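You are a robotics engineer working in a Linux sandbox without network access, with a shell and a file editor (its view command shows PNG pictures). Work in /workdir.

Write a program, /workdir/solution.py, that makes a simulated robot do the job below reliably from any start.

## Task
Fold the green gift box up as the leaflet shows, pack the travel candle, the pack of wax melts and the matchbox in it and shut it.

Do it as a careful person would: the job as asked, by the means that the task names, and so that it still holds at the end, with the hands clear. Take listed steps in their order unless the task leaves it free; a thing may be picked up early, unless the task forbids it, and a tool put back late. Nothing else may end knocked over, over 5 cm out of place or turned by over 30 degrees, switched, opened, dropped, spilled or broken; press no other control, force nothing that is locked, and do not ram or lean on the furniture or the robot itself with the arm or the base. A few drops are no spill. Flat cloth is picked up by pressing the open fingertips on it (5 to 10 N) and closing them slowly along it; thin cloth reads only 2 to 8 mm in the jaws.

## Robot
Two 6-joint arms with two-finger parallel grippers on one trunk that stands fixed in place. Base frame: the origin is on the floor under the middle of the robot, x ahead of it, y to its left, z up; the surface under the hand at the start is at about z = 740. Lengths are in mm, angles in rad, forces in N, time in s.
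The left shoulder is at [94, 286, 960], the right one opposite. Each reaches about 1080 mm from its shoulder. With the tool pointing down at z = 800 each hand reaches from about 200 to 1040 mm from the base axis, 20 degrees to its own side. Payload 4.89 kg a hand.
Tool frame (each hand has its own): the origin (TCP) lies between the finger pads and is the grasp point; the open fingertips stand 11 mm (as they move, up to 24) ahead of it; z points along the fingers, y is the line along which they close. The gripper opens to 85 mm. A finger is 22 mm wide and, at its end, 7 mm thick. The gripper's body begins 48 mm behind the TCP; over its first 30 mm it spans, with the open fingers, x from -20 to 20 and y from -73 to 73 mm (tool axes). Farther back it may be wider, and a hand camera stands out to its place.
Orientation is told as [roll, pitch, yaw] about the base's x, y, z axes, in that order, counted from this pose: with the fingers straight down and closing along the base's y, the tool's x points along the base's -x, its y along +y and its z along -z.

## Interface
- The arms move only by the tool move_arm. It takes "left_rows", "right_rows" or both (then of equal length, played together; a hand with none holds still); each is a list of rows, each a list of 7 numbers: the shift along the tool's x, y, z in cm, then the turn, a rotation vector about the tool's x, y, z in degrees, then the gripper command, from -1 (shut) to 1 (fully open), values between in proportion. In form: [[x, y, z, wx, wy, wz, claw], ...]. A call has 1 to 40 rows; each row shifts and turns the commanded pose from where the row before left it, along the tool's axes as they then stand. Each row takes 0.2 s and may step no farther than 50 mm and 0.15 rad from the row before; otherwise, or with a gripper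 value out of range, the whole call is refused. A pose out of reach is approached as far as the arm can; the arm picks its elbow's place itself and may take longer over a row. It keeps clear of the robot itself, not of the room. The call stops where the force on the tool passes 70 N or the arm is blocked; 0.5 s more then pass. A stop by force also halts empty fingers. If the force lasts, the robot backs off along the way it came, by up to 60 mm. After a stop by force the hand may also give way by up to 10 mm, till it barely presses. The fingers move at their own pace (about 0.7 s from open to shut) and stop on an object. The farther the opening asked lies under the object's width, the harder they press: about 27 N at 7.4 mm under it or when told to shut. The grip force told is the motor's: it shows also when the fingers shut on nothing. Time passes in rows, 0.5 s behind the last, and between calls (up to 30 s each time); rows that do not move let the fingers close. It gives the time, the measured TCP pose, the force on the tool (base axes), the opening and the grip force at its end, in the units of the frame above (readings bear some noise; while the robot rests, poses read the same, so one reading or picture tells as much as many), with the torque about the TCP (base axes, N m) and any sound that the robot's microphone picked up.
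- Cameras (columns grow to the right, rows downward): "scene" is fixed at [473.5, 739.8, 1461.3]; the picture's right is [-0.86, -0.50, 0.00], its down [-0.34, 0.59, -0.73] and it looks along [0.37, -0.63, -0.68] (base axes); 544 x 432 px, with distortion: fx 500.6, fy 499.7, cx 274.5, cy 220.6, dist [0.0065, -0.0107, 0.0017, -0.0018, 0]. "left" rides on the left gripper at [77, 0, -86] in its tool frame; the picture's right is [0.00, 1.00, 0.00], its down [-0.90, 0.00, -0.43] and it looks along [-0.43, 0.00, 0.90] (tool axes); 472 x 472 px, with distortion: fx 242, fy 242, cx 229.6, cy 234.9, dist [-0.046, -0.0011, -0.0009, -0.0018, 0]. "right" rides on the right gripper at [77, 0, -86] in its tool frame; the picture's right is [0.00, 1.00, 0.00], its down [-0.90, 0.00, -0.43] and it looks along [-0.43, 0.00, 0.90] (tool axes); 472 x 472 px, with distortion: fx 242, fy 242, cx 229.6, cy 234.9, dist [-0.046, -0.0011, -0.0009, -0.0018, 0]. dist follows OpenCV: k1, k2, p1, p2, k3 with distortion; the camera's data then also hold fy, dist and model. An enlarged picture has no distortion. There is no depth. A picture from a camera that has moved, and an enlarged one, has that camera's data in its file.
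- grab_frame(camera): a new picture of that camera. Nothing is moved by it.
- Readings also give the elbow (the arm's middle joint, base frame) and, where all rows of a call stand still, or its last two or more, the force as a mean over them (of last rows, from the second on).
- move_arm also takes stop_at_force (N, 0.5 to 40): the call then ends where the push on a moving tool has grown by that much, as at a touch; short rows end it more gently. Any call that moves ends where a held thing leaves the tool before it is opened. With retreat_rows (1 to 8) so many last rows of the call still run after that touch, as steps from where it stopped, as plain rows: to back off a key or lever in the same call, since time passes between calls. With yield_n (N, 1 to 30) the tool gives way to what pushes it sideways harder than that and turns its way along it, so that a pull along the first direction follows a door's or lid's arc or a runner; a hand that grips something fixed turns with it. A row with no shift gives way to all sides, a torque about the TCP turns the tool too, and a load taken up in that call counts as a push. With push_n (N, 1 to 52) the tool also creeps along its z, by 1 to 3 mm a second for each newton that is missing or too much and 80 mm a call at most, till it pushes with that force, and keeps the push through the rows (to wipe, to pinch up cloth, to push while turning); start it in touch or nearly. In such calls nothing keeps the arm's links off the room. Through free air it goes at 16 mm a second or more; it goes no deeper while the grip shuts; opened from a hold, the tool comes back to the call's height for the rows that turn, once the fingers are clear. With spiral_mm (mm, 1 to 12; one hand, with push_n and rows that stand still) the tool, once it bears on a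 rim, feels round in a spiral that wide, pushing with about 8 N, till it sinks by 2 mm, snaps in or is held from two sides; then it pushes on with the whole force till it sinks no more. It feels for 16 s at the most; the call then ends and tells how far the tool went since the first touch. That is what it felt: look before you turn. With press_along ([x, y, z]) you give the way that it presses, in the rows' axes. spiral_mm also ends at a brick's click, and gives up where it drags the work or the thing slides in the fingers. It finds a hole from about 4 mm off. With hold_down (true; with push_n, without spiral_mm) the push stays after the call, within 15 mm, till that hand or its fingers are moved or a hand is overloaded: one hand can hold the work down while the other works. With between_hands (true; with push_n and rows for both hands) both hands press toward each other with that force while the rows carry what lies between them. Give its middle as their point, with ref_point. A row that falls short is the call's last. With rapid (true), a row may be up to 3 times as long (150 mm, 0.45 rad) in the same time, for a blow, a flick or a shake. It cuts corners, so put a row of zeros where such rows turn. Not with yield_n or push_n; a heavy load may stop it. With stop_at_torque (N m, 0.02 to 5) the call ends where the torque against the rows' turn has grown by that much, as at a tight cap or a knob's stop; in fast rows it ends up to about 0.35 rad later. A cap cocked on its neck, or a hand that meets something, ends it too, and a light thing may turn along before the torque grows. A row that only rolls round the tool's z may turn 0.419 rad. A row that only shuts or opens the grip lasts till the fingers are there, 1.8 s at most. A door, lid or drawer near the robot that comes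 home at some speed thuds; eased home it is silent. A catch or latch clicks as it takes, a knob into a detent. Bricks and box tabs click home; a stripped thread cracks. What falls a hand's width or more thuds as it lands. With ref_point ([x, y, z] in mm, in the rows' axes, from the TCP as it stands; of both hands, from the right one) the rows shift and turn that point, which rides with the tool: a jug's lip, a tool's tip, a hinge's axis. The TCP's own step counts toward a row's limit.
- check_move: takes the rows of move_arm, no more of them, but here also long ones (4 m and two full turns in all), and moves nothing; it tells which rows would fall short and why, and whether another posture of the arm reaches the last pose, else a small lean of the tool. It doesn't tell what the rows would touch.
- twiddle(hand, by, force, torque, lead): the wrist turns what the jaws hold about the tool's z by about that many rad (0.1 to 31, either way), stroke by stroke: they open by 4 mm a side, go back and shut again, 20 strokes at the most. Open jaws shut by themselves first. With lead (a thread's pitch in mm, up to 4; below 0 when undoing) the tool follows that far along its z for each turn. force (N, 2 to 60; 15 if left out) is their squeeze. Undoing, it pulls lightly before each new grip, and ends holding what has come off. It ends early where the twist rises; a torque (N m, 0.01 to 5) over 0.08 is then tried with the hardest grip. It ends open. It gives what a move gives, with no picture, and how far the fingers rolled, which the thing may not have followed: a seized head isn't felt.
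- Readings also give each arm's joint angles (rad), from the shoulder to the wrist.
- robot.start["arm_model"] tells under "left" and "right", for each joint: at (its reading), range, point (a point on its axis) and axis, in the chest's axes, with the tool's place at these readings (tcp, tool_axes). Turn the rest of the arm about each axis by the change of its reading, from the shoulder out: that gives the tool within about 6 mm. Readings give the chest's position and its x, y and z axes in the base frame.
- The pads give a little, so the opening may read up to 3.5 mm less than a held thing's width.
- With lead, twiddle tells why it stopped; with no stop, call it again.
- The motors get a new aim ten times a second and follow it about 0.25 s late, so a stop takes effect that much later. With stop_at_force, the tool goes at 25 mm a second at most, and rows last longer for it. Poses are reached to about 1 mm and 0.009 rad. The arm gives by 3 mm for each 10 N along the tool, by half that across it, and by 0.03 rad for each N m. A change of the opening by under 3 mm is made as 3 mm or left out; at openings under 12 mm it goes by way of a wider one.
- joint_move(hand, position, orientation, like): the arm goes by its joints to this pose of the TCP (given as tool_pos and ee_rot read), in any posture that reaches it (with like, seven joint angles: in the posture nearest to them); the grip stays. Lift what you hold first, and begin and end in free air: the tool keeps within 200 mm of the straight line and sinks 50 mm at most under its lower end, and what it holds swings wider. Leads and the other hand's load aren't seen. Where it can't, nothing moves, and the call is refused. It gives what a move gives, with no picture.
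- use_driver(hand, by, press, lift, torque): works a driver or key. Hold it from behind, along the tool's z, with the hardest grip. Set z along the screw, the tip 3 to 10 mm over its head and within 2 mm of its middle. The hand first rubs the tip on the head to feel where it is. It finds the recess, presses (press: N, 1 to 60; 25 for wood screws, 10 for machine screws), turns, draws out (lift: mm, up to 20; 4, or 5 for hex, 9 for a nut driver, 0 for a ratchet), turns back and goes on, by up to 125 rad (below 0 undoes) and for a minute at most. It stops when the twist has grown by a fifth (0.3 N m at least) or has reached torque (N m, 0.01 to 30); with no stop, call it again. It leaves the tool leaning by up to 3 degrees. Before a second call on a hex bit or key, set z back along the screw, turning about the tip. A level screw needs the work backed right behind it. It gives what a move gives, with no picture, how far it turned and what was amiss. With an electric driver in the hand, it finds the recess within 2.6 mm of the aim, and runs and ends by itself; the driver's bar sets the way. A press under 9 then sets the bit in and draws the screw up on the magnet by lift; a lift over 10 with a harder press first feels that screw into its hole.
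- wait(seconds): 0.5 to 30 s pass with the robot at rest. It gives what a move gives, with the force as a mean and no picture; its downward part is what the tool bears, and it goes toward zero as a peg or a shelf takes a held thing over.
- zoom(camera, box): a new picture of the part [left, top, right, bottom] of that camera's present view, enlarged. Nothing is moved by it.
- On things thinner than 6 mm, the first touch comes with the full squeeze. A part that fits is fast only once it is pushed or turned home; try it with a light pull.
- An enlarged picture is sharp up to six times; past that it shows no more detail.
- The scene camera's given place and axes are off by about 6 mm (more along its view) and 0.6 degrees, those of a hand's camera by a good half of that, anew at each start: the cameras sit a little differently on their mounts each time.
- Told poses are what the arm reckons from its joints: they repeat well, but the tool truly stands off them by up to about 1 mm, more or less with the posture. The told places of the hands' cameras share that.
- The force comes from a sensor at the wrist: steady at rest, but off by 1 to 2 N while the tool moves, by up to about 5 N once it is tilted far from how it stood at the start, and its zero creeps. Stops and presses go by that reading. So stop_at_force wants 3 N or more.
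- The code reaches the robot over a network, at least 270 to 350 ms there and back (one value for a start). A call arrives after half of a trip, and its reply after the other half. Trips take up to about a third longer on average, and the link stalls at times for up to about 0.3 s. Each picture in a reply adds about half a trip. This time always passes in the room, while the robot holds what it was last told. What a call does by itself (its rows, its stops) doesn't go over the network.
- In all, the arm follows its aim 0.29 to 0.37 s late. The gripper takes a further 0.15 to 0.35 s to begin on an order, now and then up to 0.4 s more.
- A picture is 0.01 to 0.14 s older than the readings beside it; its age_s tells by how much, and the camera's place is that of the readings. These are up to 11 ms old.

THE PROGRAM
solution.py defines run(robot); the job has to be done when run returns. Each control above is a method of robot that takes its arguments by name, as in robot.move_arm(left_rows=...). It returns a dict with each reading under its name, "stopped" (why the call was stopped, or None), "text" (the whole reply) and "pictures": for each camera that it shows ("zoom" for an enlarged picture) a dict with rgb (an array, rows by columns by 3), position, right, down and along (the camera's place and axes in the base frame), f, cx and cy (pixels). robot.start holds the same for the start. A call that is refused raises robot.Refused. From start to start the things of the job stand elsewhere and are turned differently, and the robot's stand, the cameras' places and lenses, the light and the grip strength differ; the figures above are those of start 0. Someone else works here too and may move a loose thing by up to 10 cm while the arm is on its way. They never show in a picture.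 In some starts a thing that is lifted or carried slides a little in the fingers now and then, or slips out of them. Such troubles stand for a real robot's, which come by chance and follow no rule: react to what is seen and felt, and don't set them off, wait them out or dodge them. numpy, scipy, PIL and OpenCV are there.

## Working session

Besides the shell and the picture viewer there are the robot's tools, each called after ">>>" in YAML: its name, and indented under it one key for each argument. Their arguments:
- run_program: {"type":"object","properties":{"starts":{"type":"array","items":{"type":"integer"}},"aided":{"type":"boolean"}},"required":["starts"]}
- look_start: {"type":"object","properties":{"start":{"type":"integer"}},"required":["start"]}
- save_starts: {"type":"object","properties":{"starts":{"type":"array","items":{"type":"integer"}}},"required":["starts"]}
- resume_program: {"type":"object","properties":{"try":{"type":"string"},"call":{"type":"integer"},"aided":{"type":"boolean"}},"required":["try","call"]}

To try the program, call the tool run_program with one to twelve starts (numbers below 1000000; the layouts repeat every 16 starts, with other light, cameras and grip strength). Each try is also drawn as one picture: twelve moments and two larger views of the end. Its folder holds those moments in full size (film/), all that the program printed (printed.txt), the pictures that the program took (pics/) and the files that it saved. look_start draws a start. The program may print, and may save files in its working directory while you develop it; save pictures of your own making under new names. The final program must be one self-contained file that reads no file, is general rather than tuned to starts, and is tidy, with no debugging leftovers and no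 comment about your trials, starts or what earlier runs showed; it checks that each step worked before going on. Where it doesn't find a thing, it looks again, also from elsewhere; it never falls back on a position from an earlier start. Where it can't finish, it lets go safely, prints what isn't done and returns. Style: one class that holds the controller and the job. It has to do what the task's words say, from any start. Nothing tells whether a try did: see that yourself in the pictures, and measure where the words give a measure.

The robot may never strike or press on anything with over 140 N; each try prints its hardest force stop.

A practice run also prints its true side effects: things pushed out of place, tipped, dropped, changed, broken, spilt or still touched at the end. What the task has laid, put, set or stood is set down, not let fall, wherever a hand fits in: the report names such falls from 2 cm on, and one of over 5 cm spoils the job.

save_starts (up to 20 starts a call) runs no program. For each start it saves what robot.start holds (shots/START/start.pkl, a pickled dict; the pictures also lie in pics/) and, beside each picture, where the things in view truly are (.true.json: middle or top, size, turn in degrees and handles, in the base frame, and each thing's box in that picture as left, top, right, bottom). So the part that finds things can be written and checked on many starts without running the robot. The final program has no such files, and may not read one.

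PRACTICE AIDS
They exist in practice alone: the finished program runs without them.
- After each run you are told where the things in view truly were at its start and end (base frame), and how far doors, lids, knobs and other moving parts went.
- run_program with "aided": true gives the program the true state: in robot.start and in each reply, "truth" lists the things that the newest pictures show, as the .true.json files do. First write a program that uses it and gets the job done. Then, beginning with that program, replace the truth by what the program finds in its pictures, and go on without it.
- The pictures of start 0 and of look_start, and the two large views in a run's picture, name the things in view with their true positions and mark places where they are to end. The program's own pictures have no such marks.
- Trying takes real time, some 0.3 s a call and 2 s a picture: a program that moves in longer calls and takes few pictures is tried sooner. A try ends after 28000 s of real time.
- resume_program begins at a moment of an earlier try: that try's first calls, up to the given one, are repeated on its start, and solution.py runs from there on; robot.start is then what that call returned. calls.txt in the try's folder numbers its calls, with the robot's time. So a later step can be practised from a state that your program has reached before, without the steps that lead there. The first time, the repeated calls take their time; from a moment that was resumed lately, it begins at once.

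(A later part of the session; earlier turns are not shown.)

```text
truly, parts that move: green gift box left front ear turns from 90 (shut) to 0 (open) degrees: -0 at the start, -1.3 to 155 on the way, 89.5 at the end; green gift box left inner wall turns from 90 (shut) to 0 (open) degrees: 0 at the start, 0 to 95.9 on the way, 91.3 at the end; green gift box left wall top turns from 90 (shut) to 0 (open) degrees: 0 at the start, 0 to 101.7 on the way, 88.8 at the end; green gift box right front ear turns from 90 (shut) to 0 (open) degrees: -0 at the start, -4.7 to 155.5 on the way, 89.8 at the end; green gift box left outer wall turns from 90 (shut) to 0 (open) degrees: -0 at the start, -0.6 to 90.5 on the way, 89.6 at the end; green gift box front wall turns from 90 (shut) to 0 (open) degrees: 0 at the start, -15.8 to 141.9 on the way, 89.4 at the end; green gift box right inner wall turns from 90 (shut) to 0 (open) degrees: 0 at the start, 0 to 96.5 on the way, 91 at the end; green gift box right wall top turns from 90 (shut) to 0 (open) degrees: 0 at the start, 0 to 102.6 on the way, 89.3 at the end
The box is folded, packed and shut.

start 603: the program ran to its end; ended at 929 s after 336 calls; force stops 0; side effects: none; picture: runs/068_start603/film.png
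truly, at the start (base frame, mm): green gift box middle [748.0, 208.0, 741.0], turned -73.0 degrees; travel candle middle [841.0, 484.0, 753.0], turned 104.0 degrees; green gift box inside top [751.0, 209.0, 742.0], turned -73.0 degrees; pack of wax melts middle [722.0, -182.0, 749.0], turned -71.0 degrees; matchbox middle [910.0, -59.0, 748.0], turned -24.0 degrees; green gift box left front ear middle [636.0, 290.0, 741.0], turned to -0.0 degrees (shut 90.0, open 0.0); green gift box left wall top middle [702.0, 354.0, 741.0], turned to 0.0 degrees (shut 90.0, open 0.0); green gift box left inner wall middle [692.0, 384.0, 741.0], turned to 0.0 degrees (shut 90.0, open 0.0); green gift box left outer wall middle [711.0, 323.0, 741.0], turned to -0.0 degrees (shut 90.0, open 0.0); green gift box front wall middle [668.0, 183.0, 741.0], turned to 0.0 degrees (shut 90.0, open 0.0); green gift box right front ear middle [703.0, 76.0, 741.0], turned to -0.0 degrees (shut 90.0, open 0.0); green gift box left back ear middle [792.0, 339.0, 741.0], turned to 0.0 degrees (shut 90.0, open 0.0); green gift box right inner wall middle [803.0, 31.0, 741.0], turned to 0.0 degrees (shut 90.0, open 0.0); green gift box right wall top middle [794.0, 62.0, 741.0], turned to 0.0 degrees (shut 90.0, open 0.0); green gift box back wall middle [827.0, 233.0, 741.0], turned to -0.0 degrees (shut 90.0, open 0.0); green gift box right outer wall middle [784.0, 92.0, 741.0], turned to -0.0 degrees (shut 90.0, open 0.0)
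truly, at the end (base frame, mm): green gift box middle [699.0, 187.0, 741.0], turned -90.0 degrees; travel candle middle [714.0, 141.0, 755.0], turned 95.0 degrees; green gift box inside top [703.0, 187.0, 742.0], turned -90.0 degrees; pack of wax melts middle [707.0, 240.0, 751.0], turned -7.0 degrees; matchbox middle [683.0, 194.0, 750.0], turned -1.0 degrees; green gift box right wall top middle [699.0, 98.0, 801.0], turned to 88.3 degrees (shut 90.0, open 0.0); green gift box right front ear middle [668.0, 99.0, 770.0], turned to 90.0 degrees (shut 90.0, open 0.0); green gift box right outer wall middle [699.0, 96.0, 771.0], turned to 89.6 degrees (shut 90.0, open 0.0); green gift box right lid wing middle [698.0, 104.0, 777.0], turned to 89.7 degrees (shut 90.0, open 0.0); green gift box right inner wall middle [699.0, 101.0, 772.0], turned to 91.9 degrees (shut 90.0, open 0.0); green gift box right back ear middle [728.0, 98.0, 769.0], turned to 90.0 degrees (shut 90.0, open 0.0); green gift box lid middle [699.0, 187.0, 799.0], turned to 91.1 degrees (shut 90.0, open 0.0); green gift box front wall middle [646.0, 187.0, 771.0], turned to 89.3 degrees (shut 90.0, open 0.0); green gift box tuck flap middle [648.0, 187.0, 770.0], turned to 88.5 degrees (shut 90.0, open 0.0); green gift box left wall top middle [700.0, 276.0, 801.0], turned to 89.4 degrees (shut 90.0, open 0.0); green gift box back wall middle [752.0, 187.0, 771.0], turned to 91.1 degrees (shut 90.0, open 0.0)
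truly, parts that move: green gift box left front ear turns from 90 (shut) to 0 (open) degrees: -0 at the start, -1.3 to 154.5 on the way, 89.5 at the end; green gift box left wall top turns from 90 (shut) to 0 (open) degrees: 0 at the start, 0 to 103.4 on the way, 89.4 at the end; green gift box left inner wall turns from 90 (shut) to 0 (open) degrees: 0 at the start, 0 to 94.5 on the way, 90.8 at the end; green gift box left outer wall turns from 90 (shut) to 0 (open) degrees: -0 at the start, -0.7 to 90.4 on the way, 89.6 at the end; green gift box front wall turns from 90 (shut) to 0 (open) degrees: 0 at the start, -15.8 to 141.3 on the way, 89.3 at the end; green gift box right front ear turns from 90 (shut) to 0 (open) degrees: -0 at the start, -4.1 to 156.6 on the way, 90 at the end; green gift box left back ear turns from 90 (shut) to 0 (open) degrees: 0 at the start, 0 to 160.6 on the way, 89.5 at the end; green gift box right inner wall turns from 90 (shut) to 0 (open) degrees: 0 at the start, 0 to 94.5 on the way, 91.9 at the end
The box is folded, packed and shut.

start 604: the program ran to its end; ended at 935 s after 325 calls; force stops 0; side effects: none; picture: runs/068_start604/film.png
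truly, at the start (base frame, mm): green gift box middle [721.0, 20.0, 741.0], turned -88.0 degrees; travel candle middle [937.0, 387.0, 753.0], turned 25.0 degrees; green gift box inside top [725.0, 21.0, 742.0], turned -88.0 degrees; pack of wax melts middle [914.0, -263.0, 749.0], turned -16.0 degrees; matchbox middle [844.0, -174.0, 748.0], turned 133.0 degrees; green gift box left inner wall middle [715.0, 205.0, 741.0], turned to 0.0 degrees (shut 90.0, open 0.0); green gift box left wall top middle [716.0, 174.0, 741.0], turned to 0.0 degrees (shut 90.0, open 0.0); green gift box left front ear middle [635.0, 130.0, 741.0], turned to -0.0 degrees (shut 90.0, open 0.0); green gift box left outer wall middle [717.0, 141.0, 741.0], turned to -0.0 degrees (shut 90.0, open 0.0); green gift box left back ear middle [799.0, 135.0, 741.0], turned to 0.0 degrees (shut 90.0, open 0.0); green gift box front wall middle [638.0, 18.0, 741.0], turned to 0.0 degrees (shut 90.0, open 0.0); green gift box back wall middle [804.0, 23.0, 741.0], turned to -0.0 degrees (shut 90.0, open 0.0); green gift box left lid wing middle [884.0, 131.0, 741.0], turned to 0.0 degrees (shut 90.0, open 0.0); green gift box right front ear middle [643.0, -94.0, 741.0], turned to -0.0 degrees (shut 90.0, open 0.0); green gift box right inner wall middle [727.0, -165.0, 741.0], turned to 0.0 degrees (shut 90.0, open 0.0); green gift box lid middle [887.0, 26.0, 741.0], turned to -0.0 degrees (shut 90.0, open 0.0)
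truly, at the end (base frame, mm): green gift box middle [696.0, 64.0, 741.0], turned -91.0 degrees; travel candle middle [709.0, 16.0, 755.0], turned 21.0 degrees; green gift box inside top [700.0, 64.0, 742.0], turned -91.0 degrees; pack of wax melts middle [701.0, 113.0, 751.0], turned -1.0 degrees; matchbox middle [681.0, 65.0, 750.0], turned 179.0 degrees; green gift box right wall top middle [695.0, -24.0, 801.0], turned to 88.4 degrees (shut 90.0, open 0.0); green gift box right front ear middle [664.0, -24.0, 770.0], turned to 89.8 degrees (shut 90.0, open 0.0); green gift box right outer wall middle [695.0, -27.0, 771.0], turned to 89.6 degrees (shut 90.0, open 0.0); green gift box right lid wing middle [694.0, -17.0, 777.0], turned to 92.5 degrees (shut 90.0, open 0.0); green gift box right inner wall middle [695.0, -22.0, 772.0], turned to 91.9 degrees (shut 90.0, open 0.0); green gift box right back ear middle [724.0, -24.0, 769.0], turned to 89.9 degrees (shut 90.0, open 0.0); green gift box lid middle [696.0, 64.0, 799.0], turned to 91.1 degrees (shut 90.0, open 0.0); green gift box front wall middle [642.0, 65.0, 771.0], turned to 89.4 degrees (shut 90.0, open 0.0); green gift box tuck flap middle [644.0, 65.0, 770.0], turned to 88.4 degrees (shut 90.0, open 0.0); green gift box left wall top middle [697.0, 153.0, 801.0], turned to 88.9 degrees (shut 90.0, open 0.0); green gift box left front ear middle [667.0, 154.0, 770.0], turned to 89.5 degrees (shut 90.0, open 0.0)
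truly, parts that move: green gift box left inner wall turns from 90 (shut) to 0 (open) degrees: 0 at the start, 0 to 105.9 on the way, 91.2 at the end; green gift box left wall top turns from 90 (shut) to 0 (open) degrees: 0 at the start, 0 to 102.6 on the way, 88.9 at the end; green gift box left front ear turns from 90 (shut) to 0 (open) degrees: -0 at the start, -3.8 to 155.9 on the way, 89.5 at the end; green gift box left outer wall turns from 90 (shut) to 0 (open) degrees: -0 at the start, -0.1 to 90.5 on the way, 89.6 at the end; green gift box left back ear turns from 90 (shut) to 0 (open) degrees: 0 at the start, -0.8 to 163.7 on the way, 89.5 at the end; green gift box front wall turns from 90 (shut) to 0 (open) degrees: 0 at the start, -15.7 to 141.1 on the way, 89.4 at the end; green gift box back wall turns from 90 (shut) to 0 (open) degrees: -0 at the start, -1.4 to 137.9 on the way, 91 at the end; green gift box left lid wing turns from 90 (shut) to 0 (open) degrees: 0 at the start, 0 to 155.6 on the way, 92.1 at the end
The matchbox has slipped from the right hand.
The box is folded, packed and shut.

start 605: the program ran to its end; ended at 1023 s after 339 calls; force stops 0; side effects: none; picture: runs/068_start605/film.png
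truly, at the start (base frame, mm): green gift box middle [639.0, -489.0, 741.0], turned -83.0 degrees; travel candle middle [901.0, -233.0, 753.0], turned 76.0 degrees; green gift box inside top [643.0, -489.0, 742.0], turned -83.0 degrees; pack of wax melts middle [407.0, -792.0, 749.0], turned -95.0 degrees; matchbox middle [459.0, -533.0, 748.0], turned 36.0 degrees; green gift box front wall middle [556.0, -499.0, 741.0], turned to 0.0 degrees (shut 90.0, open 0.0); green gift box right front ear middle [570.0, -610.0, 741.0], turned to -0.0 degrees (shut 90.0, open 0.0); green gift box left front ear middle [544.0, -388.0, 741.0], turned to -0.0 degrees (shut 90.0, open 0.0); green gift box right outer wall middle [653.0, -610.0, 741.0], turned to -0.0 degrees (shut 90.0, open 0.0); green gift box left outer wall middle [625.0, -369.0, 741.0], turned to -0.0 degrees (shut 90.0, open 0.0); green gift box right wall top middle [657.0, -642.0, 741.0], turned to 0.0 degrees (shut 90.0, open 0.0); green gift box left wall top middle [621.0, -337.0, 741.0], turned to 0.0 degrees (shut 90.0, open 0.0); green gift box left inner wall middle [617.0, -306.0, 741.0], turned to 0.0 degrees (shut 90.0, open 0.0); green gift box right inner wall middle [660.0, -673.0, 741.0], turned to 0.0 degrees (shut 90.0, open 0.0); green gift box back wall middle [722.0, -480.0, 741.0], turned to -0.0 degrees (shut 90.0, open 0.0); green gift box right back ear middle [733.0, -591.0, 741.0], turned to 0.0 degrees (shut 90.0, open 0.0)
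truly, at the end (base frame, mm): green gift box middle [599.0, -362.0, 741.0], turned -100.0 degrees; travel candle middle [608.0, -410.0, 755.0], turned 64.0 degrees; green gift box inside top [603.0, -363.0, 742.0], turned -100.0 degrees; green gift box left wall top middle [614.0, -275.0, 801.0], turned to 88.9 degrees (shut 90.0, open 0.0); green gift box left outer wall middle [614.0, -272.0, 771.0], turned to 89.6 degrees (shut 90.0, open 0.0); green gift box left lid wing middle [613.0, -281.0, 777.0], turned to 90.0 degrees (shut 90.0, open 0.0); green gift box left front ear middle [584.0, -270.0, 770.0], turned to 89.8 degrees (shut 90.0, open 0.0); green gift box left inner wall middle [614.0, -277.0, 772.0], turned to 91.4 degrees (shut 90.0, open 0.0); green gift box left back ear middle [643.0, -280.0, 769.0], turned to 89.9 degrees (shut 90.0, open 0.0); green gift box lid middle [599.0, -362.0, 799.0], turned to 90.9 degrees (shut 90.0, open 0.0); green gift box front wall middle [546.0, -353.0, 771.0], turned to 89.3 degrees (shut 90.0, open 0.0); green gift box tuck flap middle [548.0, -353.0, 770.0], turned to 88.7 degrees (shut 90.0, open 0.0); green gift box back wall middle [651.0, -371.0, 771.0], turned to 91.1 degrees (shut 90.0, open 0.0); green gift box right wall top middle [584.0, -450.0, 801.0], turned to 87.5 degrees (shut 90.0, open 0.0); leaflet middle [804.0, -837.0, 873.0], turned -133.0 degrees; green gift box right outer wall middle [584.0, -452.0, 771.0], turned to 89.6 degrees (shut 90.0, open 0.0)
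truly, parts that move: green gift box front wall turns from 90 (shut) to 0 (open) degrees: 0 at the start, -15.8 to 141.8 on the way, 89.3 at the end; green gift box right front ear turns from 90 (shut) to 0 (open) degrees: -0 at the start, -4.6 to 156.8 on the way, 89.5 at the end; green gift box left front ear turns from 90 (shut) to 0 (open) degrees: -0 at the start, -1.3 to 153.8 on the way, 89.8 at the end; green gift box right outer wall turns from 90 (shut) to 0 (open) degrees: -0 at the start, -0.5 to 90.6 on the way, 89.6 at the end; green gift box left outer wall turns from 90 (shut) to 0 (open) degrees: -0 at the start, -0 to 90.4 on the way, 89.6 at the end; green gift box right wall top turns from 90 (shut) to 0 (open) degrees: 0 at the start, 0 to 102.7 on the way, 87.5 at the end; green gift box left wall top turns from 90 (shut) to 0 (open) degrees: 0 at the start, 0 to 103.4 on the way, 88.9 at the end; green gift box left inner wall turns from 90 (shut) to 0 (open) degrees: 0 at the start, 0 to 95.5 on the way, 91.4 at the end
The box is folded, packed and shut.

start 606: the program ran to its end; ended at 1012 s after 352 calls; force stops 0; side effects: none; picture: runs/068_start606/film.png
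truly, at the start (base frame, mm): green gift box middle [760.0, -353.0, 741.0], turned -86.0 degrees; travel candle middle [986.0, -86.0, 753.0], turned -27.0 degrees; green gift box inside top [764.0, -353.0, 742.0], turned -86.0 degrees; pack of wax melts middle [638.0, -646.0, 749.0], turned -127.0 degrees; matchbox middle [565.0, -361.0, 748.0], turned 120.0 degrees; green gift box left inner wall middle [747.0, -168.0, 741.0], turned to 0.0 degrees (shut 90.0, open 0.0); green gift box left front ear middle [670.0, -247.0, 741.0], turned to -0.0 degrees (shut 90.0, open 0.0); green gift box left wall top middle [749.0, -200.0, 741.0], turned to 0.0 degrees (shut 90.0, open 0.0); green gift box right front ear middle [686.0, -470.0, 741.0], turned to -0.0 degrees (shut 90.0, open 0.0); green gift box left outer wall middle [751.0, -232.0, 741.0], turned to -0.0 degrees (shut 90.0, open 0.0); green gift box front wall middle [677.0, -359.0, 741.0], turned to 0.0 degrees (shut 90.0, open 0.0); green gift box right inner wall middle [773.0, -538.0, 741.0], turned to 0.0 degrees (shut 90.0, open 0.0); green gift box right wall top middle [770.0, -506.0, 741.0], turned to 0.0 degrees (shut 90.0, open 0.0); green gift box left back ear middle [833.0, -236.0, 741.0], turned to 0.0 degrees (shut 90.0, open 0.0); green gift box right outer wall middle [768.0, -474.0, 741.0], turned to -0.0 degrees (shut 90.0, open 0.0)
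truly, at the end (base frame, mm): green gift box middle [555.0, -407.0, 741.0], turned -100.0 degrees; travel candle middle [560.0, -455.0, 755.0], turned -77.0 degrees; green gift box inside top [559.0, -408.0, 742.0], turned -100.0 degrees; matchbox middle [541.0, -400.0, 750.0], turned 171.0 degrees; green gift box right wall top middle [540.0, -495.0, 801.0], turned to 89.4 degrees (shut 90.0, open 0.0); green gift box right lid wing middle [541.0, -488.0, 777.0], turned to 90.0 degrees (shut 90.0, open 0.0); green gift box right outer wall middle [540.0, -497.0, 771.0], turned to 89.6 degrees (shut 90.0, open 0.0); green gift box right inner wall middle [540.0, -492.0, 772.0], turned to 90.6 degrees (shut 90.0, open 0.0); green gift box right front ear middle [510.0, -489.0, 770.0], turned to 89.5 degrees (shut 90.0, open 0.0); green gift box right back ear middle [569.0, -500.0, 769.0], turned to 89.5 degrees (shut 90.0, open 0.0); green gift box lid middle [555.0, -407.0, 799.0], turned to 91.0 degrees (shut 90.0, open 0.0); green gift box tuck flap middle [504.0, -399.0, 770.0], turned to 88.6 degrees (shut 90.0, open 0.0); green gift box front wall middle [502.0, -398.0, 771.0], turned to 89.4 degrees (shut 90.0, open 0.0); green gift box back wall middle [607.0, -416.0, 771.0], turned to 91.0 degrees (shut 90.0, open 0.0); green gift box left wall top middle [570.0, -320.0, 801.0], turned to 88.8 degrees (shut 90.0, open 0.0); green gift box left outer wall middle [570.0, -317.0, 771.0], turned to 89.6 degrees (shut 90.0, open 0.0)
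truly, parts that move: green gift box left inner wall turns from 90 (shut) to 0 (open) degrees: 0 at the start, 0 to 106.2 on the way, 91.5 at the end; green gift box left front ear turns from 90 (shut) to 0 (open) degrees: -0 at the start, -1.3 to 154.8 on the way, 89.5 at the end; green gift box left wall top turns from 90 (shut) to 0 (open) degrees: 0 at the start, 0 to 97.7 on the way, 88.8 at the end; green gift box right front ear turns from 90 (shut) to 0 (open) degrees: -0 at the start, -3.4 to 156.4 on the way, 89.5 at the end; green gift box left outer wall turns from 90 (shut) to 0 (open) degrees: -0 at the start, -0 to 90.7 on the way, 89.6 at the end; green gift box front wall turns from 90 (shut) to 0 (open) degrees: 0 at the start, -15.4 to 140.6 on the way, 89.4 at the end; green gift box right inner wall turns from 90 (shut) to 0 (open) degrees: 0 at the start, 0 to 95.9 on the way, 90.6 at the end; green gift box right wall top turns from 90 (shut) to 0 (open) degrees: 0 at the start, 0 to 101 on the way, 89.4 at the end
The box is folded, packed and shut.

start 607: the program ran to its end; ended at 1073 s after 380 calls; force stops 0; side effects: none; picture: runs/068_start607/film.png
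truly, at the start (base frame, mm): green gift box middle [755.0, 193.0, 741.0], turned -33.0 degrees; travel candle middle [685.0, 551.0, 753.0], turned 175.0 degrees; green gift box inside top [758.0, 196.0, 742.0], turned -33.0 degrees; pack of wax melts middle [877.0, -54.0, 749.0], turned -110.0 degrees; matchbox middle [779.0, -209.0, 748.0], turned -56.0 degrees; green gift box left inner wall middle [600.0, 293.0, 741.0], turned to -0.0 degrees (shut 90.0, open 0.0); green gift box left wall top middle [626.0, 276.0, 741.0], turned to -0.0 degrees (shut 90.0, open 0.0); green gift box left outer wall middle [654.0, 258.0, 741.0], turned to -0.0 degrees (shut 90.0, open 0.0); green gift box left back ear middle [706.0, 322.0, 741.0], turned to 0.0 degrees (shut 90.0, open 0.0); green gift box left front ear middle [617.0, 184.0, 741.0], turned to -0.0 degrees (shut 90.0, open 0.0); green gift box left lid wing middle [757.0, 390.0, 741.0], turned to 0.0 degrees (shut 90.0, open 0.0); green gift box front wall middle [711.0, 123.0, 741.0], turned to 0.0 degrees (shut 90.0, open 0.0); green gift box right front ear middle [805.0, 64.0, 741.0], turned to -0.0 degrees (shut 90.0, open 0.0); green gift box back wall middle [801.0, 263.0, 741.0], turned to -0.0 degrees (shut 90.0, open 0.0)
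truly, at the end (base frame, mm): green gift box middle [697.0, 193.0, 741.0], turned -91.0 degrees; travel candle middle [712.0, 145.0, 755.0], turned 146.0 degrees; pack of wax melts middle [701.0, 243.0, 751.0], turned -173.0 degrees; matchbox middle [688.0, 197.0, 750.0], turned -1.0 degrees; green gift box right wall top middle [696.0, 104.0, 801.0], turned to 88.8 degrees (shut 90.0, open 0.0); green gift box right front ear middle [666.0, 104.0, 770.0], turned to 89.7 degrees (shut 90.0, open 0.0); green gift box right outer wall middle [696.0, 102.0, 771.0], turned to 89.6 degrees (shut 90.0, open 0.0); green gift box right lid wing middle [696.0, 111.0, 777.0], turned to 91.0 degrees (shut 90.0, open 0.0); green gift box right inner wall middle [696.0, 106.0, 772.0], turned to 91.5 degrees (shut 90.0, open 0.0); green gift box right back ear middle [726.0, 104.0, 769.0], turned to 89.8 degrees (shut 90.0, open 0.0); green gift box lid middle [697.0, 193.0, 799.0], turned to 91.0 degrees (shut 90.0, open 0.0); green gift box front wall middle [644.0, 193.0, 771.0], turned to 89.3 degrees (shut 90.0, open 0.0); green gift box tuck flap middle [646.0, 193.0, 770.0], turned to 88.6 degrees (shut 90.0, open 0.0); green gift box back wall middle [750.0, 192.0, 771.0], turned to 91.1 degrees (shut 90.0, open 0.0); green gift box left wall top middle [698.0, 281.0, 801.0], turned to 88.2 degrees (shut 90.0, open 0.0); green gift box left lid wing middle [698.0, 275.0, 777.0], turned to 91.1 degrees (shut 90.0, open 0.0)
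truly, parts that move: green gift box left inner wall turns from 90 (shut) to 0 (open) degrees: -0 at the start, -0 to 94.6 on the way, 91.9 at the end; green gift box left wall top turns from 90 (shut) to 0 (open) degrees: -0 at the start, -0 to 102.6 on the way, 88.2 at the end; green gift box left outer wall turns from 90 (shut) to 0 (open) degrees: -0 at the start, -0.4 to 90.5 on the way, 89.6 at the end; green gift box left back ear turns from 90 (shut) to 0 (open) degrees: 0 at the start, -0.1 to 160.5 on the way, 89.5 at the end; green gift box left front ear turns from 90 (shut) to 0 (open) degrees: -0 at the start, -4.3 to 155.2 on the way, 89.5 at the end; green gift box left lid wing turns from 90 (shut) to 0 (open) degrees: 0 at the start, 0 to 154.9 on the way, 91.1 at the end; green gift box front wall turns from 90 (shut) to 0 (open) degrees: 0 at the start, -15.9 to 141.5 on the way, 89.3 at the end; green gift box right front ear turns from 90 (shut) to 0 (open) degrees: -0 at the start, -1.3 to 155 on the way, 89.7 at the end
The pack of wax melts has slipped from the right hand.
The pack of wax melts has slipped from the left hand.
The box is folded, packed and shut.

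start 608: the program ran to its end; ended at 898 s after 308 calls; force stops 0; side effects: none; picture: runs/068_start608/film.png
truly, at the start (base frame, mm): green gift box middle [723.0, 197.0, 741.0], turned -80.0 degrees; travel candle middle [932.0, 410.0, 753.0], turned -36.0 degrees; green gift box inside top [727.0, 198.0, 742.0], turned -80.0 degrees; pack of wax melts middle [807.0, -87.0, 749.0], turned -152.0 degrees; matchbox middle [899.0, -40.0, 748.0], turned -161.0 degrees; green gift box left inner wall middle [692.0, 379.0, 741.0], turned to 0.0 degrees (shut 90.0, open 0.0); green gift box left wall top middle [697.0, 348.0, 741.0], turned to 0.0 degrees (shut 90.0, open 0.0); green gift box left front ear middle [624.0, 293.0, 741.0], turned to -0.0 degrees (shut 90.0, open 0.0); green gift box left outer wall middle [703.0, 316.0, 741.0], turned to -0.0 degrees (shut 90.0, open 0.0); green gift box right front ear middle [661.0, 73.0, 741.0], turned to -0.0 degrees (shut 90.0, open 0.0); green gift box left back ear middle [785.0, 321.0, 741.0], turned to 0.0 degrees (shut 90.0, open 0.0); green gift box right inner wall middle [754.0, 14.0, 741.0], turned to 0.0 degrees (shut 90.0, open 0.0); green gift box front wall middle [641.0, 183.0, 741.0], turned to 0.0 degrees (shut 90.0, open 0.0); green gift box right wall top middle [749.0, 46.0, 741.0], turned to 0.0 degrees (shut 90.0, open 0.0); green gift box right outer wall middle [743.0, 78.0, 741.0], turned to -0.0 degrees (shut 90.0, open 0.0); green gift box left lid wing middle [870.0, 329.0, 741.0], turned to 0.0 degrees (shut 90.0, open 0.0)
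truly, at the end (base frame, mm): green gift box middle [690.0, 169.0, 741.0], turned -90.0 degrees; travel candle middle [705.0, 124.0, 755.0], turned -46.0 degrees; green gift box inside top [694.0, 169.0, 742.0], turned -90.0 degrees; pack of wax melts middle [698.0, 220.0, 751.0], turned 180.0 degrees; matchbox middle [676.0, 173.0, 750.0], turned 180.0 degrees; green gift box right wall top middle [690.0, 80.0, 801.0], turned to 87.9 degrees (shut 90.0, open 0.0); green gift box right back ear middle [720.0, 81.0, 769.0], turned to 90.0 degrees (shut 90.0, open 0.0); green gift box right outer wall middle [690.0, 78.0, 771.0], turned to 89.6 degrees (shut 90.0, open 0.0); green gift box right lid wing middle [690.0, 87.0, 777.0], turned to 90.6 degrees (shut 90.0, open 0.0); green gift box right inner wall middle [690.0, 83.0, 772.0], turned to 92.4 degrees (shut 90.0, open 0.0); green gift box right front ear middle [660.0, 81.0, 770.0], turned to 90.0 degrees (shut 90.0, open 0.0); green gift box lid middle [690.0, 169.0, 799.0], turned to 90.9 degrees (shut 90.0, open 0.0); green gift box back wall middle [743.0, 169.0, 771.0], turned to 91.1 degrees (shut 90.0, open 0.0); green gift box left wall top middle [690.0, 258.0, 801.0], turned to 89.3 degrees (shut 90.0, open 0.0); green gift box left back ear middle [720.0, 258.0, 769.0], turned to 89.5 degrees (shut 90.0, open 0.0); green gift box left outer wall middle [690.0, 260.0, 771.0], turned to 89.6 degrees (shut 90.0, open 0.0)
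truly, parts that move: green gift box left inner wall turns from 90 (shut) to 0 (open) degrees: 0 at the start, 0 to 105.8 on the way, 90.8 at the end; green gift box left wall top turns from 90 (shut) to 0 (open) degrees: 0 at the start, 0 to 103.4 on the way, 89.3 at the end; green gift box left front ear turns from 90 (shut) to 0 (open) degrees: -0 at the start, -1.3 to 155.3 on the way, 89.5 at the end; green gift box left outer wall turns from 90 (shut) to 0 (open) degrees: -0 at the start, -1.4 to 90.4 on the way, 89.6 at the end; green gift box right front ear turns from 90 (shut) to 0 (open) degrees: -0 at the start, -4.5 to 155.8 on the way, 90 at the end; green gift box left back ear turns from 90 (shut) to 0 (open) degrees: 0 at the start, 0 to 159.9 on the way, 89.5 at the end; green gift box right inner wall turns from 90 (shut) to 0 (open) degrees: 0 at the start, 0 to 94.6 on the way, 92.4 at the end; green gift box front wall turns from 90 (shut) to 0 (open) degrees: 0 at the start, -16.7 to 141.7 on the way, 89.3 at the end
The box is folded, packed and shut.

start 609: the program ran to its end; ended at 1020 s after 363 calls; force stops 0; side effects: none; picture: runs/068_start609/film.png
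truly, at the start (base frame, mm): green gift box middle [770.0, 216.0, 741.0], turned -126.0 degrees; travel candle middle [971.0, 507.0, 753.0], turned -139.0 degrees; green gift box inside top [773.0, 214.0, 742.0], turned -126.0 degrees; pack of wax melts middle [872.0, 20.0, 751.0], turned 9.0 degrees; matchbox middle [940.0, -135.0, 748.0], turned -56.0 degrees; green gift box left front ear middle [770.0, 355.0, 741.0], turned to -0.0 degrees (shut 90.0, open 0.0); green gift box front wall middle [703.0, 265.0, 741.0], turned to 0.0 degrees (shut 90.0, open 0.0); green gift box right inner wall middle [661.0, 67.0, 741.0], turned to -0.0 degrees (shut 90.0, open 0.0); green gift box left outer wall middle [841.0, 314.0, 741.0], turned to -0.0 degrees (shut 90.0, open 0.0); green gift box left wall top middle [860.0, 340.0, 741.0], turned to -0.0 degrees (shut 90.0, open 0.0); green gift box left inner wall middle [879.0, 366.0, 741.0], turned to -0.0 degrees (shut 90.0, open 0.0); green gift box right wall top middle [680.0, 92.0, 741.0], turned to -0.0 degrees (shut 90.0, open 0.0); green gift box right back ear middle [770.0, 78.0, 741.0], turned to 0.0 degrees (shut 90.0, open 0.0); green gift box right front ear middle [638.0, 174.0, 741.0], turned to 0.0 degrees (shut 90.0, open 0.0); green gift box right outer wall middle [699.0, 119.0, 741.0], turned to 0.0 degrees (shut 90.0, open 0.0); green gift box right lid wing middle [843.0, 33.0, 741.0], turned to -0.0 degrees (shut 90.0, open 0.0)
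truly, at the end (base frame, mm): green gift box middle [694.0, 189.0, 741.0], turned -90.0 degrees; travel candle middle [708.0, 142.0, 755.0], turned -141.0 degrees; green gift box inside top [698.0, 189.0, 742.0], turned -90.0 degrees; pack of wax melts middle [699.0, 241.0, 751.0], turned -4.0 degrees; green gift box right wall top middle [694.0, 100.0, 801.0], turned to 89.2 degrees (shut 90.0, open 0.0); green gift box right front ear middle [663.0, 101.0, 770.0], turned to 89.8 degrees (shut 90.0, open 0.0); green gift box right outer wall middle [694.0, 98.0, 771.0], turned to 89.6 degrees (shut 90.0, open 0.0); green gift box right lid wing middle [693.0, 107.0, 777.0], turned to 90.7 degrees (shut 90.0, open 0.0); green gift box right inner wall middle [694.0, 103.0, 772.0], turned to 91.1 degrees (shut 90.0, open 0.0); green gift box right back ear middle [723.0, 101.0, 769.0], turned to 89.7 degrees (shut 90.0, open 0.0); green gift box lid middle [694.0, 189.0, 799.0], turned to 91.1 degrees (shut 90.0, open 0.0); green gift box front wall middle [640.0, 189.0, 771.0], turned to 89.3 degrees (shut 90.0, open 0.0); green gift box tuck flap middle [642.0, 189.0, 770.0], turned to 88.5 degrees (shut 90.0, open 0.0); green gift box back wall middle [747.0, 189.0, 771.0], turned to 91.1 degrees (shut 90.0, open 0.0); green gift box left wall top middle [694.0, 278.0, 801.0], turned to 88.9 degrees (shut 90.0, open 0.0); green gift box left outer wall middle [694.0, 280.0, 771.0], turned to 89.6 degrees (shut 90.0, open 0.0)
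truly, parts that move: green gift box left front ear turns from 90 (shut) to 0 (open) degrees: -0 at the start, -1.3 to 155 on the way, 89.5 at the end; green gift box front wall turns from 90 (shut) to 0 (open) degrees: 0 at the start, -16.2 to 141.6 on the way, 89.3 at the end; green gift box right inner wall turns from 90 (shut) to 0 (open) degrees: -0 at the start, -0 to 105.4 on the way, 91.1 at the end; green gift box left outer wall turns from 90 (shut) to 0 (open) degrees: -0 at the start, -1.3 to 90.5 on the way, 89.6 at the end; green gift box left wall top turns from 90 (shut) to 0 (open) degrees: -0 at the start, -0 to 101.1 on the way, 88.9 at the end; green gift box left inner wall turns from 90 (shut) to 0 (open) degrees: -0 at the start, -0 to 102.9 on the way, 91.2 at the end; green gift box right wall top turns from 90 (shut) to 0 (open) degrees: -0 at the start, -0 to 102.9 on the way, 89.2 at the end; green gift box right back ear turns from 90 (shut) to 0 (open) degrees: 0 at the start, 0 to 160 on the way, 89.7 at the end
The pack of wax melts has slipped from the left hand.
The box is folded, packed and shut.

start 610: the program ran to its end; ended at 994 s after 337 calls; force stops 0; side effects: none; picture: runs/068_start610/film.png
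truly, at the start (base frame, mm): green gift box middle [767.0, 232.0, 741.0], turned -102.0 degrees; travel candle middle [928.0, 431.0, 753.0], turned 119.0 degrees; green gift box inside top [771.0, 231.0, 742.0], turned -102.0 degrees; pack of wax melts middle [805.0, -198.0, 749.0], turned -20.0 degrees; matchbox middle [907.0, -194.0, 748.0], turned 156.0 degrees; green gift box front wall middle [686.0, 249.0, 741.0], turned to 0.0 degrees (shut 90.0, open 0.0); green gift box left front ear middle [711.0, 358.0, 741.0], turned to -0.0 degrees (shut 90.0, open 0.0); green gift box left outer wall middle [792.0, 350.0, 741.0], turned to -0.0 degrees (shut 90.0, open 0.0); green gift box left wall top middle [799.0, 382.0, 741.0], turned to 0.0 degrees (shut 90.0, open 0.0); green gift box right front ear middle [664.0, 139.0, 741.0], turned to -0.0 degrees (shut 90.0, open 0.0); green gift box left inner wall middle [806.0, 413.0, 741.0], turned to 0.0 degrees (shut 90.0, open 0.0); green gift box right outer wall middle [742.0, 113.0, 741.0], turned to -0.0 degrees (shut 90.0, open 0.0); green gift box left back ear middle [871.0, 324.0, 741.0], turned to 0.0 degrees (shut 90.0, open 0.0); green gift box back wall middle [849.0, 215.0, 741.0], turned to -0.0 degrees (shut 90.0, open 0.0); green gift box right wall top middle [736.0, 82.0, 741.0], turned to 0.0 degrees (shut 90.0, open 0.0); green gift box right back ear middle [824.0, 105.0, 741.0], turned to 0.0 degrees (shut 90.0, open 0.0)
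truly, at the end (base frame, mm): green gift box middle [743.0, 221.0, 741.0], turned -89.0 degrees; travel candle middle [756.0, 176.0, 755.0], turned 112.0 degrees; green gift box inside top [747.0, 221.0, 742.0], turned -89.0 degrees; matchbox middle [727.0, 227.0, 750.0], turned -180.0 degrees; green gift box right wall top middle [744.0, 132.0, 801.0], turned to 88.8 degrees (shut 90.0, open 0.0); green gift box right front ear middle [714.0, 132.0, 770.0], turned to 89.8 degrees (shut 90.0, open 0.0); green gift box right outer wall middle [744.0, 130.0, 771.0], turned to 89.6 degrees (shut 90.0, open 0.0); green gift box right lid wing middle [744.0, 139.0, 777.0], turned to 91.2 degrees (shut 90.0, open 0.0); green gift box right inner wall middle [744.0, 135.0, 772.0], turned to 91.5 degrees (shut 90.0, open 0.0); green gift box right back ear middle [774.0, 133.0, 769.0], turned to 89.9 degrees (shut 90.0, open 0.0); green gift box lid middle [743.0, 221.0, 799.0], turned to 91.0 degrees (shut 90.0, open 0.0); green gift box front wall middle [689.0, 220.0, 771.0], turned to 89.3 degrees (shut 90.0, open 0.0); green gift box tuck flap middle [691.0, 220.0, 770.0], turned to 88.6 degrees (shut 90.0, open 0.0); green gift box back wall middle [796.0, 222.0, 771.0], turned to 91.1 degrees (shut 90.0, open 0.0); green gift box left wall top middle [742.0, 310.0, 801.0], turned to 88.7 degrees (shut 90.0, open 0.0); green gift box left back ear middle [771.0, 310.0, 769.0], turned to 89.5 degrees (shut 90.0, open 0.0)
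truly, parts that move: green gift box front wall turns from 90 (shut) to 0 (open) degrees: 0 at the start, -15.4 to 141.9 on the way, 89.3 at the end; green gift box left front ear turns from 90 (shut) to 0 (open) degrees: -0 at the start, -4.7 to 155.6 on the way, 89.5 at the end; green gift box left outer wall turns from 90 (shut) to 0 (open) degrees: -0 at the start, -0.4 to 90.5 on the way, 89.6 at the end; green gift box left wall top turns from 90 (shut) to 0 (open) degrees: 0 at the start, 0 to 102.7 on the way, 88.7 at the end; green gift box right front ear turns from 90 (shut) to 0 (open) degrees: -0 at the start, -1.3 to 155.7 on the way, 89.8 at the end; green gift box left inner wall turns from 90 (shut) to 0 (open) degrees: 0 at the start, 0 to 103.8 on the way, 91.3 at the end; green gift box right outer wall turns from 90 (shut) to 0 (open) degrees: -0 at the start, -0.2 to 90.5 on the way, 89.6 at the end; green gift box left back ear turns from 90 (shut) to 0 (open) degrees: 0 at the start, -0.1 to 158.9 on the way, 89.5 at the end
The box is folded, packed and shut.

start 611: the program ran to its end; ended at 1052 s after 372 calls; force stops 0; side effects: none; picture: runs/068_start611/film.png
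truly, at the start (base frame, mm): green gift box middle [780.0, 157.0, 741.0], turned 42.0 degrees; travel candle middle [991.0, 484.0, 753.0], turned -35.0 degrees; green gift box inside top [777.0, 160.0, 742.0], turned 42.0 degrees; pack of wax melts middle [1047.0, -182.0, 749.0], turned 122.0 degrees; matchbox middle [910.0, -184.0, 748.0], turned 138.0 degrees; green gift box tuck flap middle [617.0, 340.0, 741.0], turned to -0.0 degrees (shut 90.0, open 0.0); green gift box left lid wing middle [590.0, 212.0, 741.0], turned to -0.0 degrees (shut 90.0, open 0.0); green gift box lid middle [670.0, 281.0, 741.0], turned to -0.0 degrees (shut 90.0, open 0.0); green gift box left inner wall middle [641.0, 34.0, 741.0], turned to 0.0 degrees (shut 90.0, open 0.0); green gift box right lid wing middle [747.0, 351.0, 741.0], turned to 0.0 degrees (shut 90.0, open 0.0); green gift box left back ear middle [642.0, 144.0, 741.0], turned to 0.0 degrees (shut 90.0, open 0.0); green gift box back wall middle [724.0, 219.0, 741.0], turned to -0.0 degrees (shut 90.0, open 0.0); green gift box left front ear middle [750.0, 21.0, 741.0], turned to -0.0 degrees (shut 90.0, open 0.0); green gift box left wall top middle [665.0, 55.0, 741.0], turned to -0.0 degrees (shut 90.0, open 0.0); green gift box left outer wall middle [689.0, 76.0, 741.0], turned to -0.0 degrees (shut 90.0, open 0.0); green gift box right back ear middle [809.0, 292.0, 741.0], turned to 0.0 degrees (shut 90.0, open 0.0)
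truly, at the end (base frame, mm): green gift box middle [747.0, 145.0, 741.0], turned -90.0 degrees; travel candle middle [764.0, 98.0, 755.0], turned -68.0 degrees; matchbox middle [731.0, 148.0, 750.0], turned -180.0 degrees; green gift box right wall top middle [748.0, 56.0, 801.0], turned to 89.2 degrees (shut 90.0, open 0.0); green gift box right front ear middle [718.0, 56.0, 770.0], turned to 89.5 degrees (shut 90.0, open 0.0); green gift box right outer wall middle [748.0, 54.0, 771.0], turned to 89.6 degrees (shut 90.0, open 0.0); green gift box right lid wing middle [747.0, 63.0, 777.0], turned to 90.7 degrees (shut 90.0, open 0.0); green gift box right inner wall middle [748.0, 58.0, 772.0], turned to 91.1 degrees (shut 90.0, open 0.0); green gift box right back ear middle [777.0, 56.0, 769.0], turned to 89.5 degrees (shut 90.0, open 0.0); green gift box lid middle [747.0, 145.0, 799.0], turned to 91.1 degrees (shut 90.0, open 0.0); green gift box front wall middle [693.0, 144.0, 771.0], turned to 89.3 degrees (shut 90.0, open 0.0); green gift box tuck flap middle [695.0, 144.0, 770.0], turned to 88.5 degrees (shut 90.0, open 0.0); green gift box back wall middle [800.0, 145.0, 771.0], turned to 91.1 degrees (shut 90.0, open 0.0); green gift box left wall top middle [747.0, 234.0, 801.0], turned to 88.8 degrees (shut 90.0, open 0.0); green gift box left front ear middle [716.0, 233.0, 770.0], turned to 89.5 degrees (shut 90.0, open 0.0); green gift box left outer wall middle [747.0, 236.0, 771.0], turned to 89.6 degrees (shut 90.0, open 0.0)
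truly, parts that move: green gift box tuck flap turns from 90 (shut) to 0 (open) degrees: -0 at the start, -0.1 to 120.7 on the way, 88.5 at the end; green gift box left lid wing turns from 90 (shut) to 0 (open) degrees: -0 at the start, -0 to 153.8 on the way, 90.1 at the end; green gift box lid turns from 90 (shut) to 0 (open) degrees: -0 at the start, -26.6 to 91.1 on the way, 91.1 at the end; green gift box left inner wall turns from 90 (shut) to 0 (open) degrees: 0 at the start, 0 to 104 on the way, 91.4 at the end; green gift box right lid wing turns from 90 (shut) to 0 (open) degrees: 0 at the start, 0 to 153.8 on the way, 90.7 at the end; green gift box left back ear turns from 90 (shut) to 0 (open) degrees: 0 at the start, -0.1 to 159.4 on the way, 89.5 at the end; green gift box back wall turns from 90 (shut) to 0 (open) degrees: -0 at the start, -1.2 to 138.2 on the way, 91.1 at the end; green gift box left front ear turns from 90 (shut) to 0 (open) degrees: -0 at the start, -4.7 to 154.9 on the way, 89.5 at the end
The pack of wax melts has slipped from the left hand.
The box is folded, packed and shut.
```

```bash
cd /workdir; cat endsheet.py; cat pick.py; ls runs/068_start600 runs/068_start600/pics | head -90
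```

```text
import sys,glob,os
from PIL import Image, ImageDraw
run=sys.argv[1]
dirs=sorted(glob.glob(f'runs/{run}_start*'))
S=250
im=Image.new('RGB',(S*6,S*((len(dirs)+1)//2)))
for i,d in enumerate(dirs):
    z=sorted(glob.glob(d+'/pics/*_zoom.png'),key=lambda p:int(os.path.basename(p).split('_')[0]))
    for k,idx in enumerate((-8,-6,-2)):
        p=Image.open(z[idx]).convert('RGB').resize((S,S))
        p=p.point(lambda v:int(255*(v/255)**0.7))
        ImageDraw.Draw(p).text((3,3),d.split('start')[1]+' '+os.path.basename(z[idx])[:3],fill=(255,255,0))
        im.paste(p,(S*(3*(i%2)+k),S*(i//2)))
im.save('/tmp/a.png')
"""pick.py RUN n1 n2 ..: sheet of these pictures -> /tmp/a.png"""
import sys,glob,os
from PIL import Image, ImageDraw
d=glob.glob(f'runs/{sys.argv[1]}*')[0]; z=[glob.glob(f'{d}/pics/{int(n):03d}_*.png')[0] if n.isdigit() else glob.glob(f'{d}/film/{n[1:]}_*.png')[0] for n in sys.argv[2:]]
S=400; W=min(3,len(z)); im=Image.new('RGB',(S*W,S*((len(z)+W-1)//W)))
for i,f in enumerate(z):
    p=Image.open(f).convert('RGB').resize((S,S)).point(lambda v:int(255*(v/255)**0.7)); ImageDraw.Draw(p).text((3,3),os.path.basename(f)[:6],fill=(255,255,0)); im.paste(p,(S*(i%W),S*(i//W)))
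im.save('/tmp/a.png')
runs/068_start600:
calls.txt
film
film.png
pics
printed.txt
solution.py

runs/068_start600/pics:
000_left.json
000_left.png
000_right.json
000_right.png
000_scene.json
000_scene.png
002_zoom.json
002_zoom.png
005_zoom.json
005_zoom.png
006_scene.json
006_scene.png
008_zoom.json
008_zoom.png
009_scene.json
009_scene.png
011_zoom.json
011_zoom.png
026_zoom.json
026_zoom.png
049_zoom.json
049_zoom.png
050_zoom.json
050_zoom.png
060_zoom.json
060_zoom.png
061_zoom.json
061_zoom.png
063_zoom.json
063_zoom.png
066_zoom.json
066_zoom.png
068_zoom.json
068_zoom.png
072_zoom.json
072_zoom.png
075_zoom.json
075_zoom.png
078_zoom.json
078_zoom.png
079_zoom.json
079_zoom.png
086_zoom.json
086_zoom.png
087_zoom.json
087_zoom.png
099_zoom.json
099_zoom.png
100_zoom.json
100_zoom.png
117_zoom.json
117_zoom.png
120_zoom.json
120_zoom.png
121_zoom.json
121_zoom.png
145_zoom.json
145_zoom.png
146_zoom.json
146_zoom.png
166_zoom.json
166_zoom.png
167_zoom.json
167_zoom.png
175_zoom.json
175_zoom.png
176_zoom.json
176_zoom.png
186_zoom.json
186_zoom.png
187_zoom.json
187_zoom.png
218_zoom.json
218_zoom.png
219_zoom.json
219_zoom.png
246_zoom.json
246_zoom.png
247_zoom.json
247_zoom.png
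259_zoom.json
```

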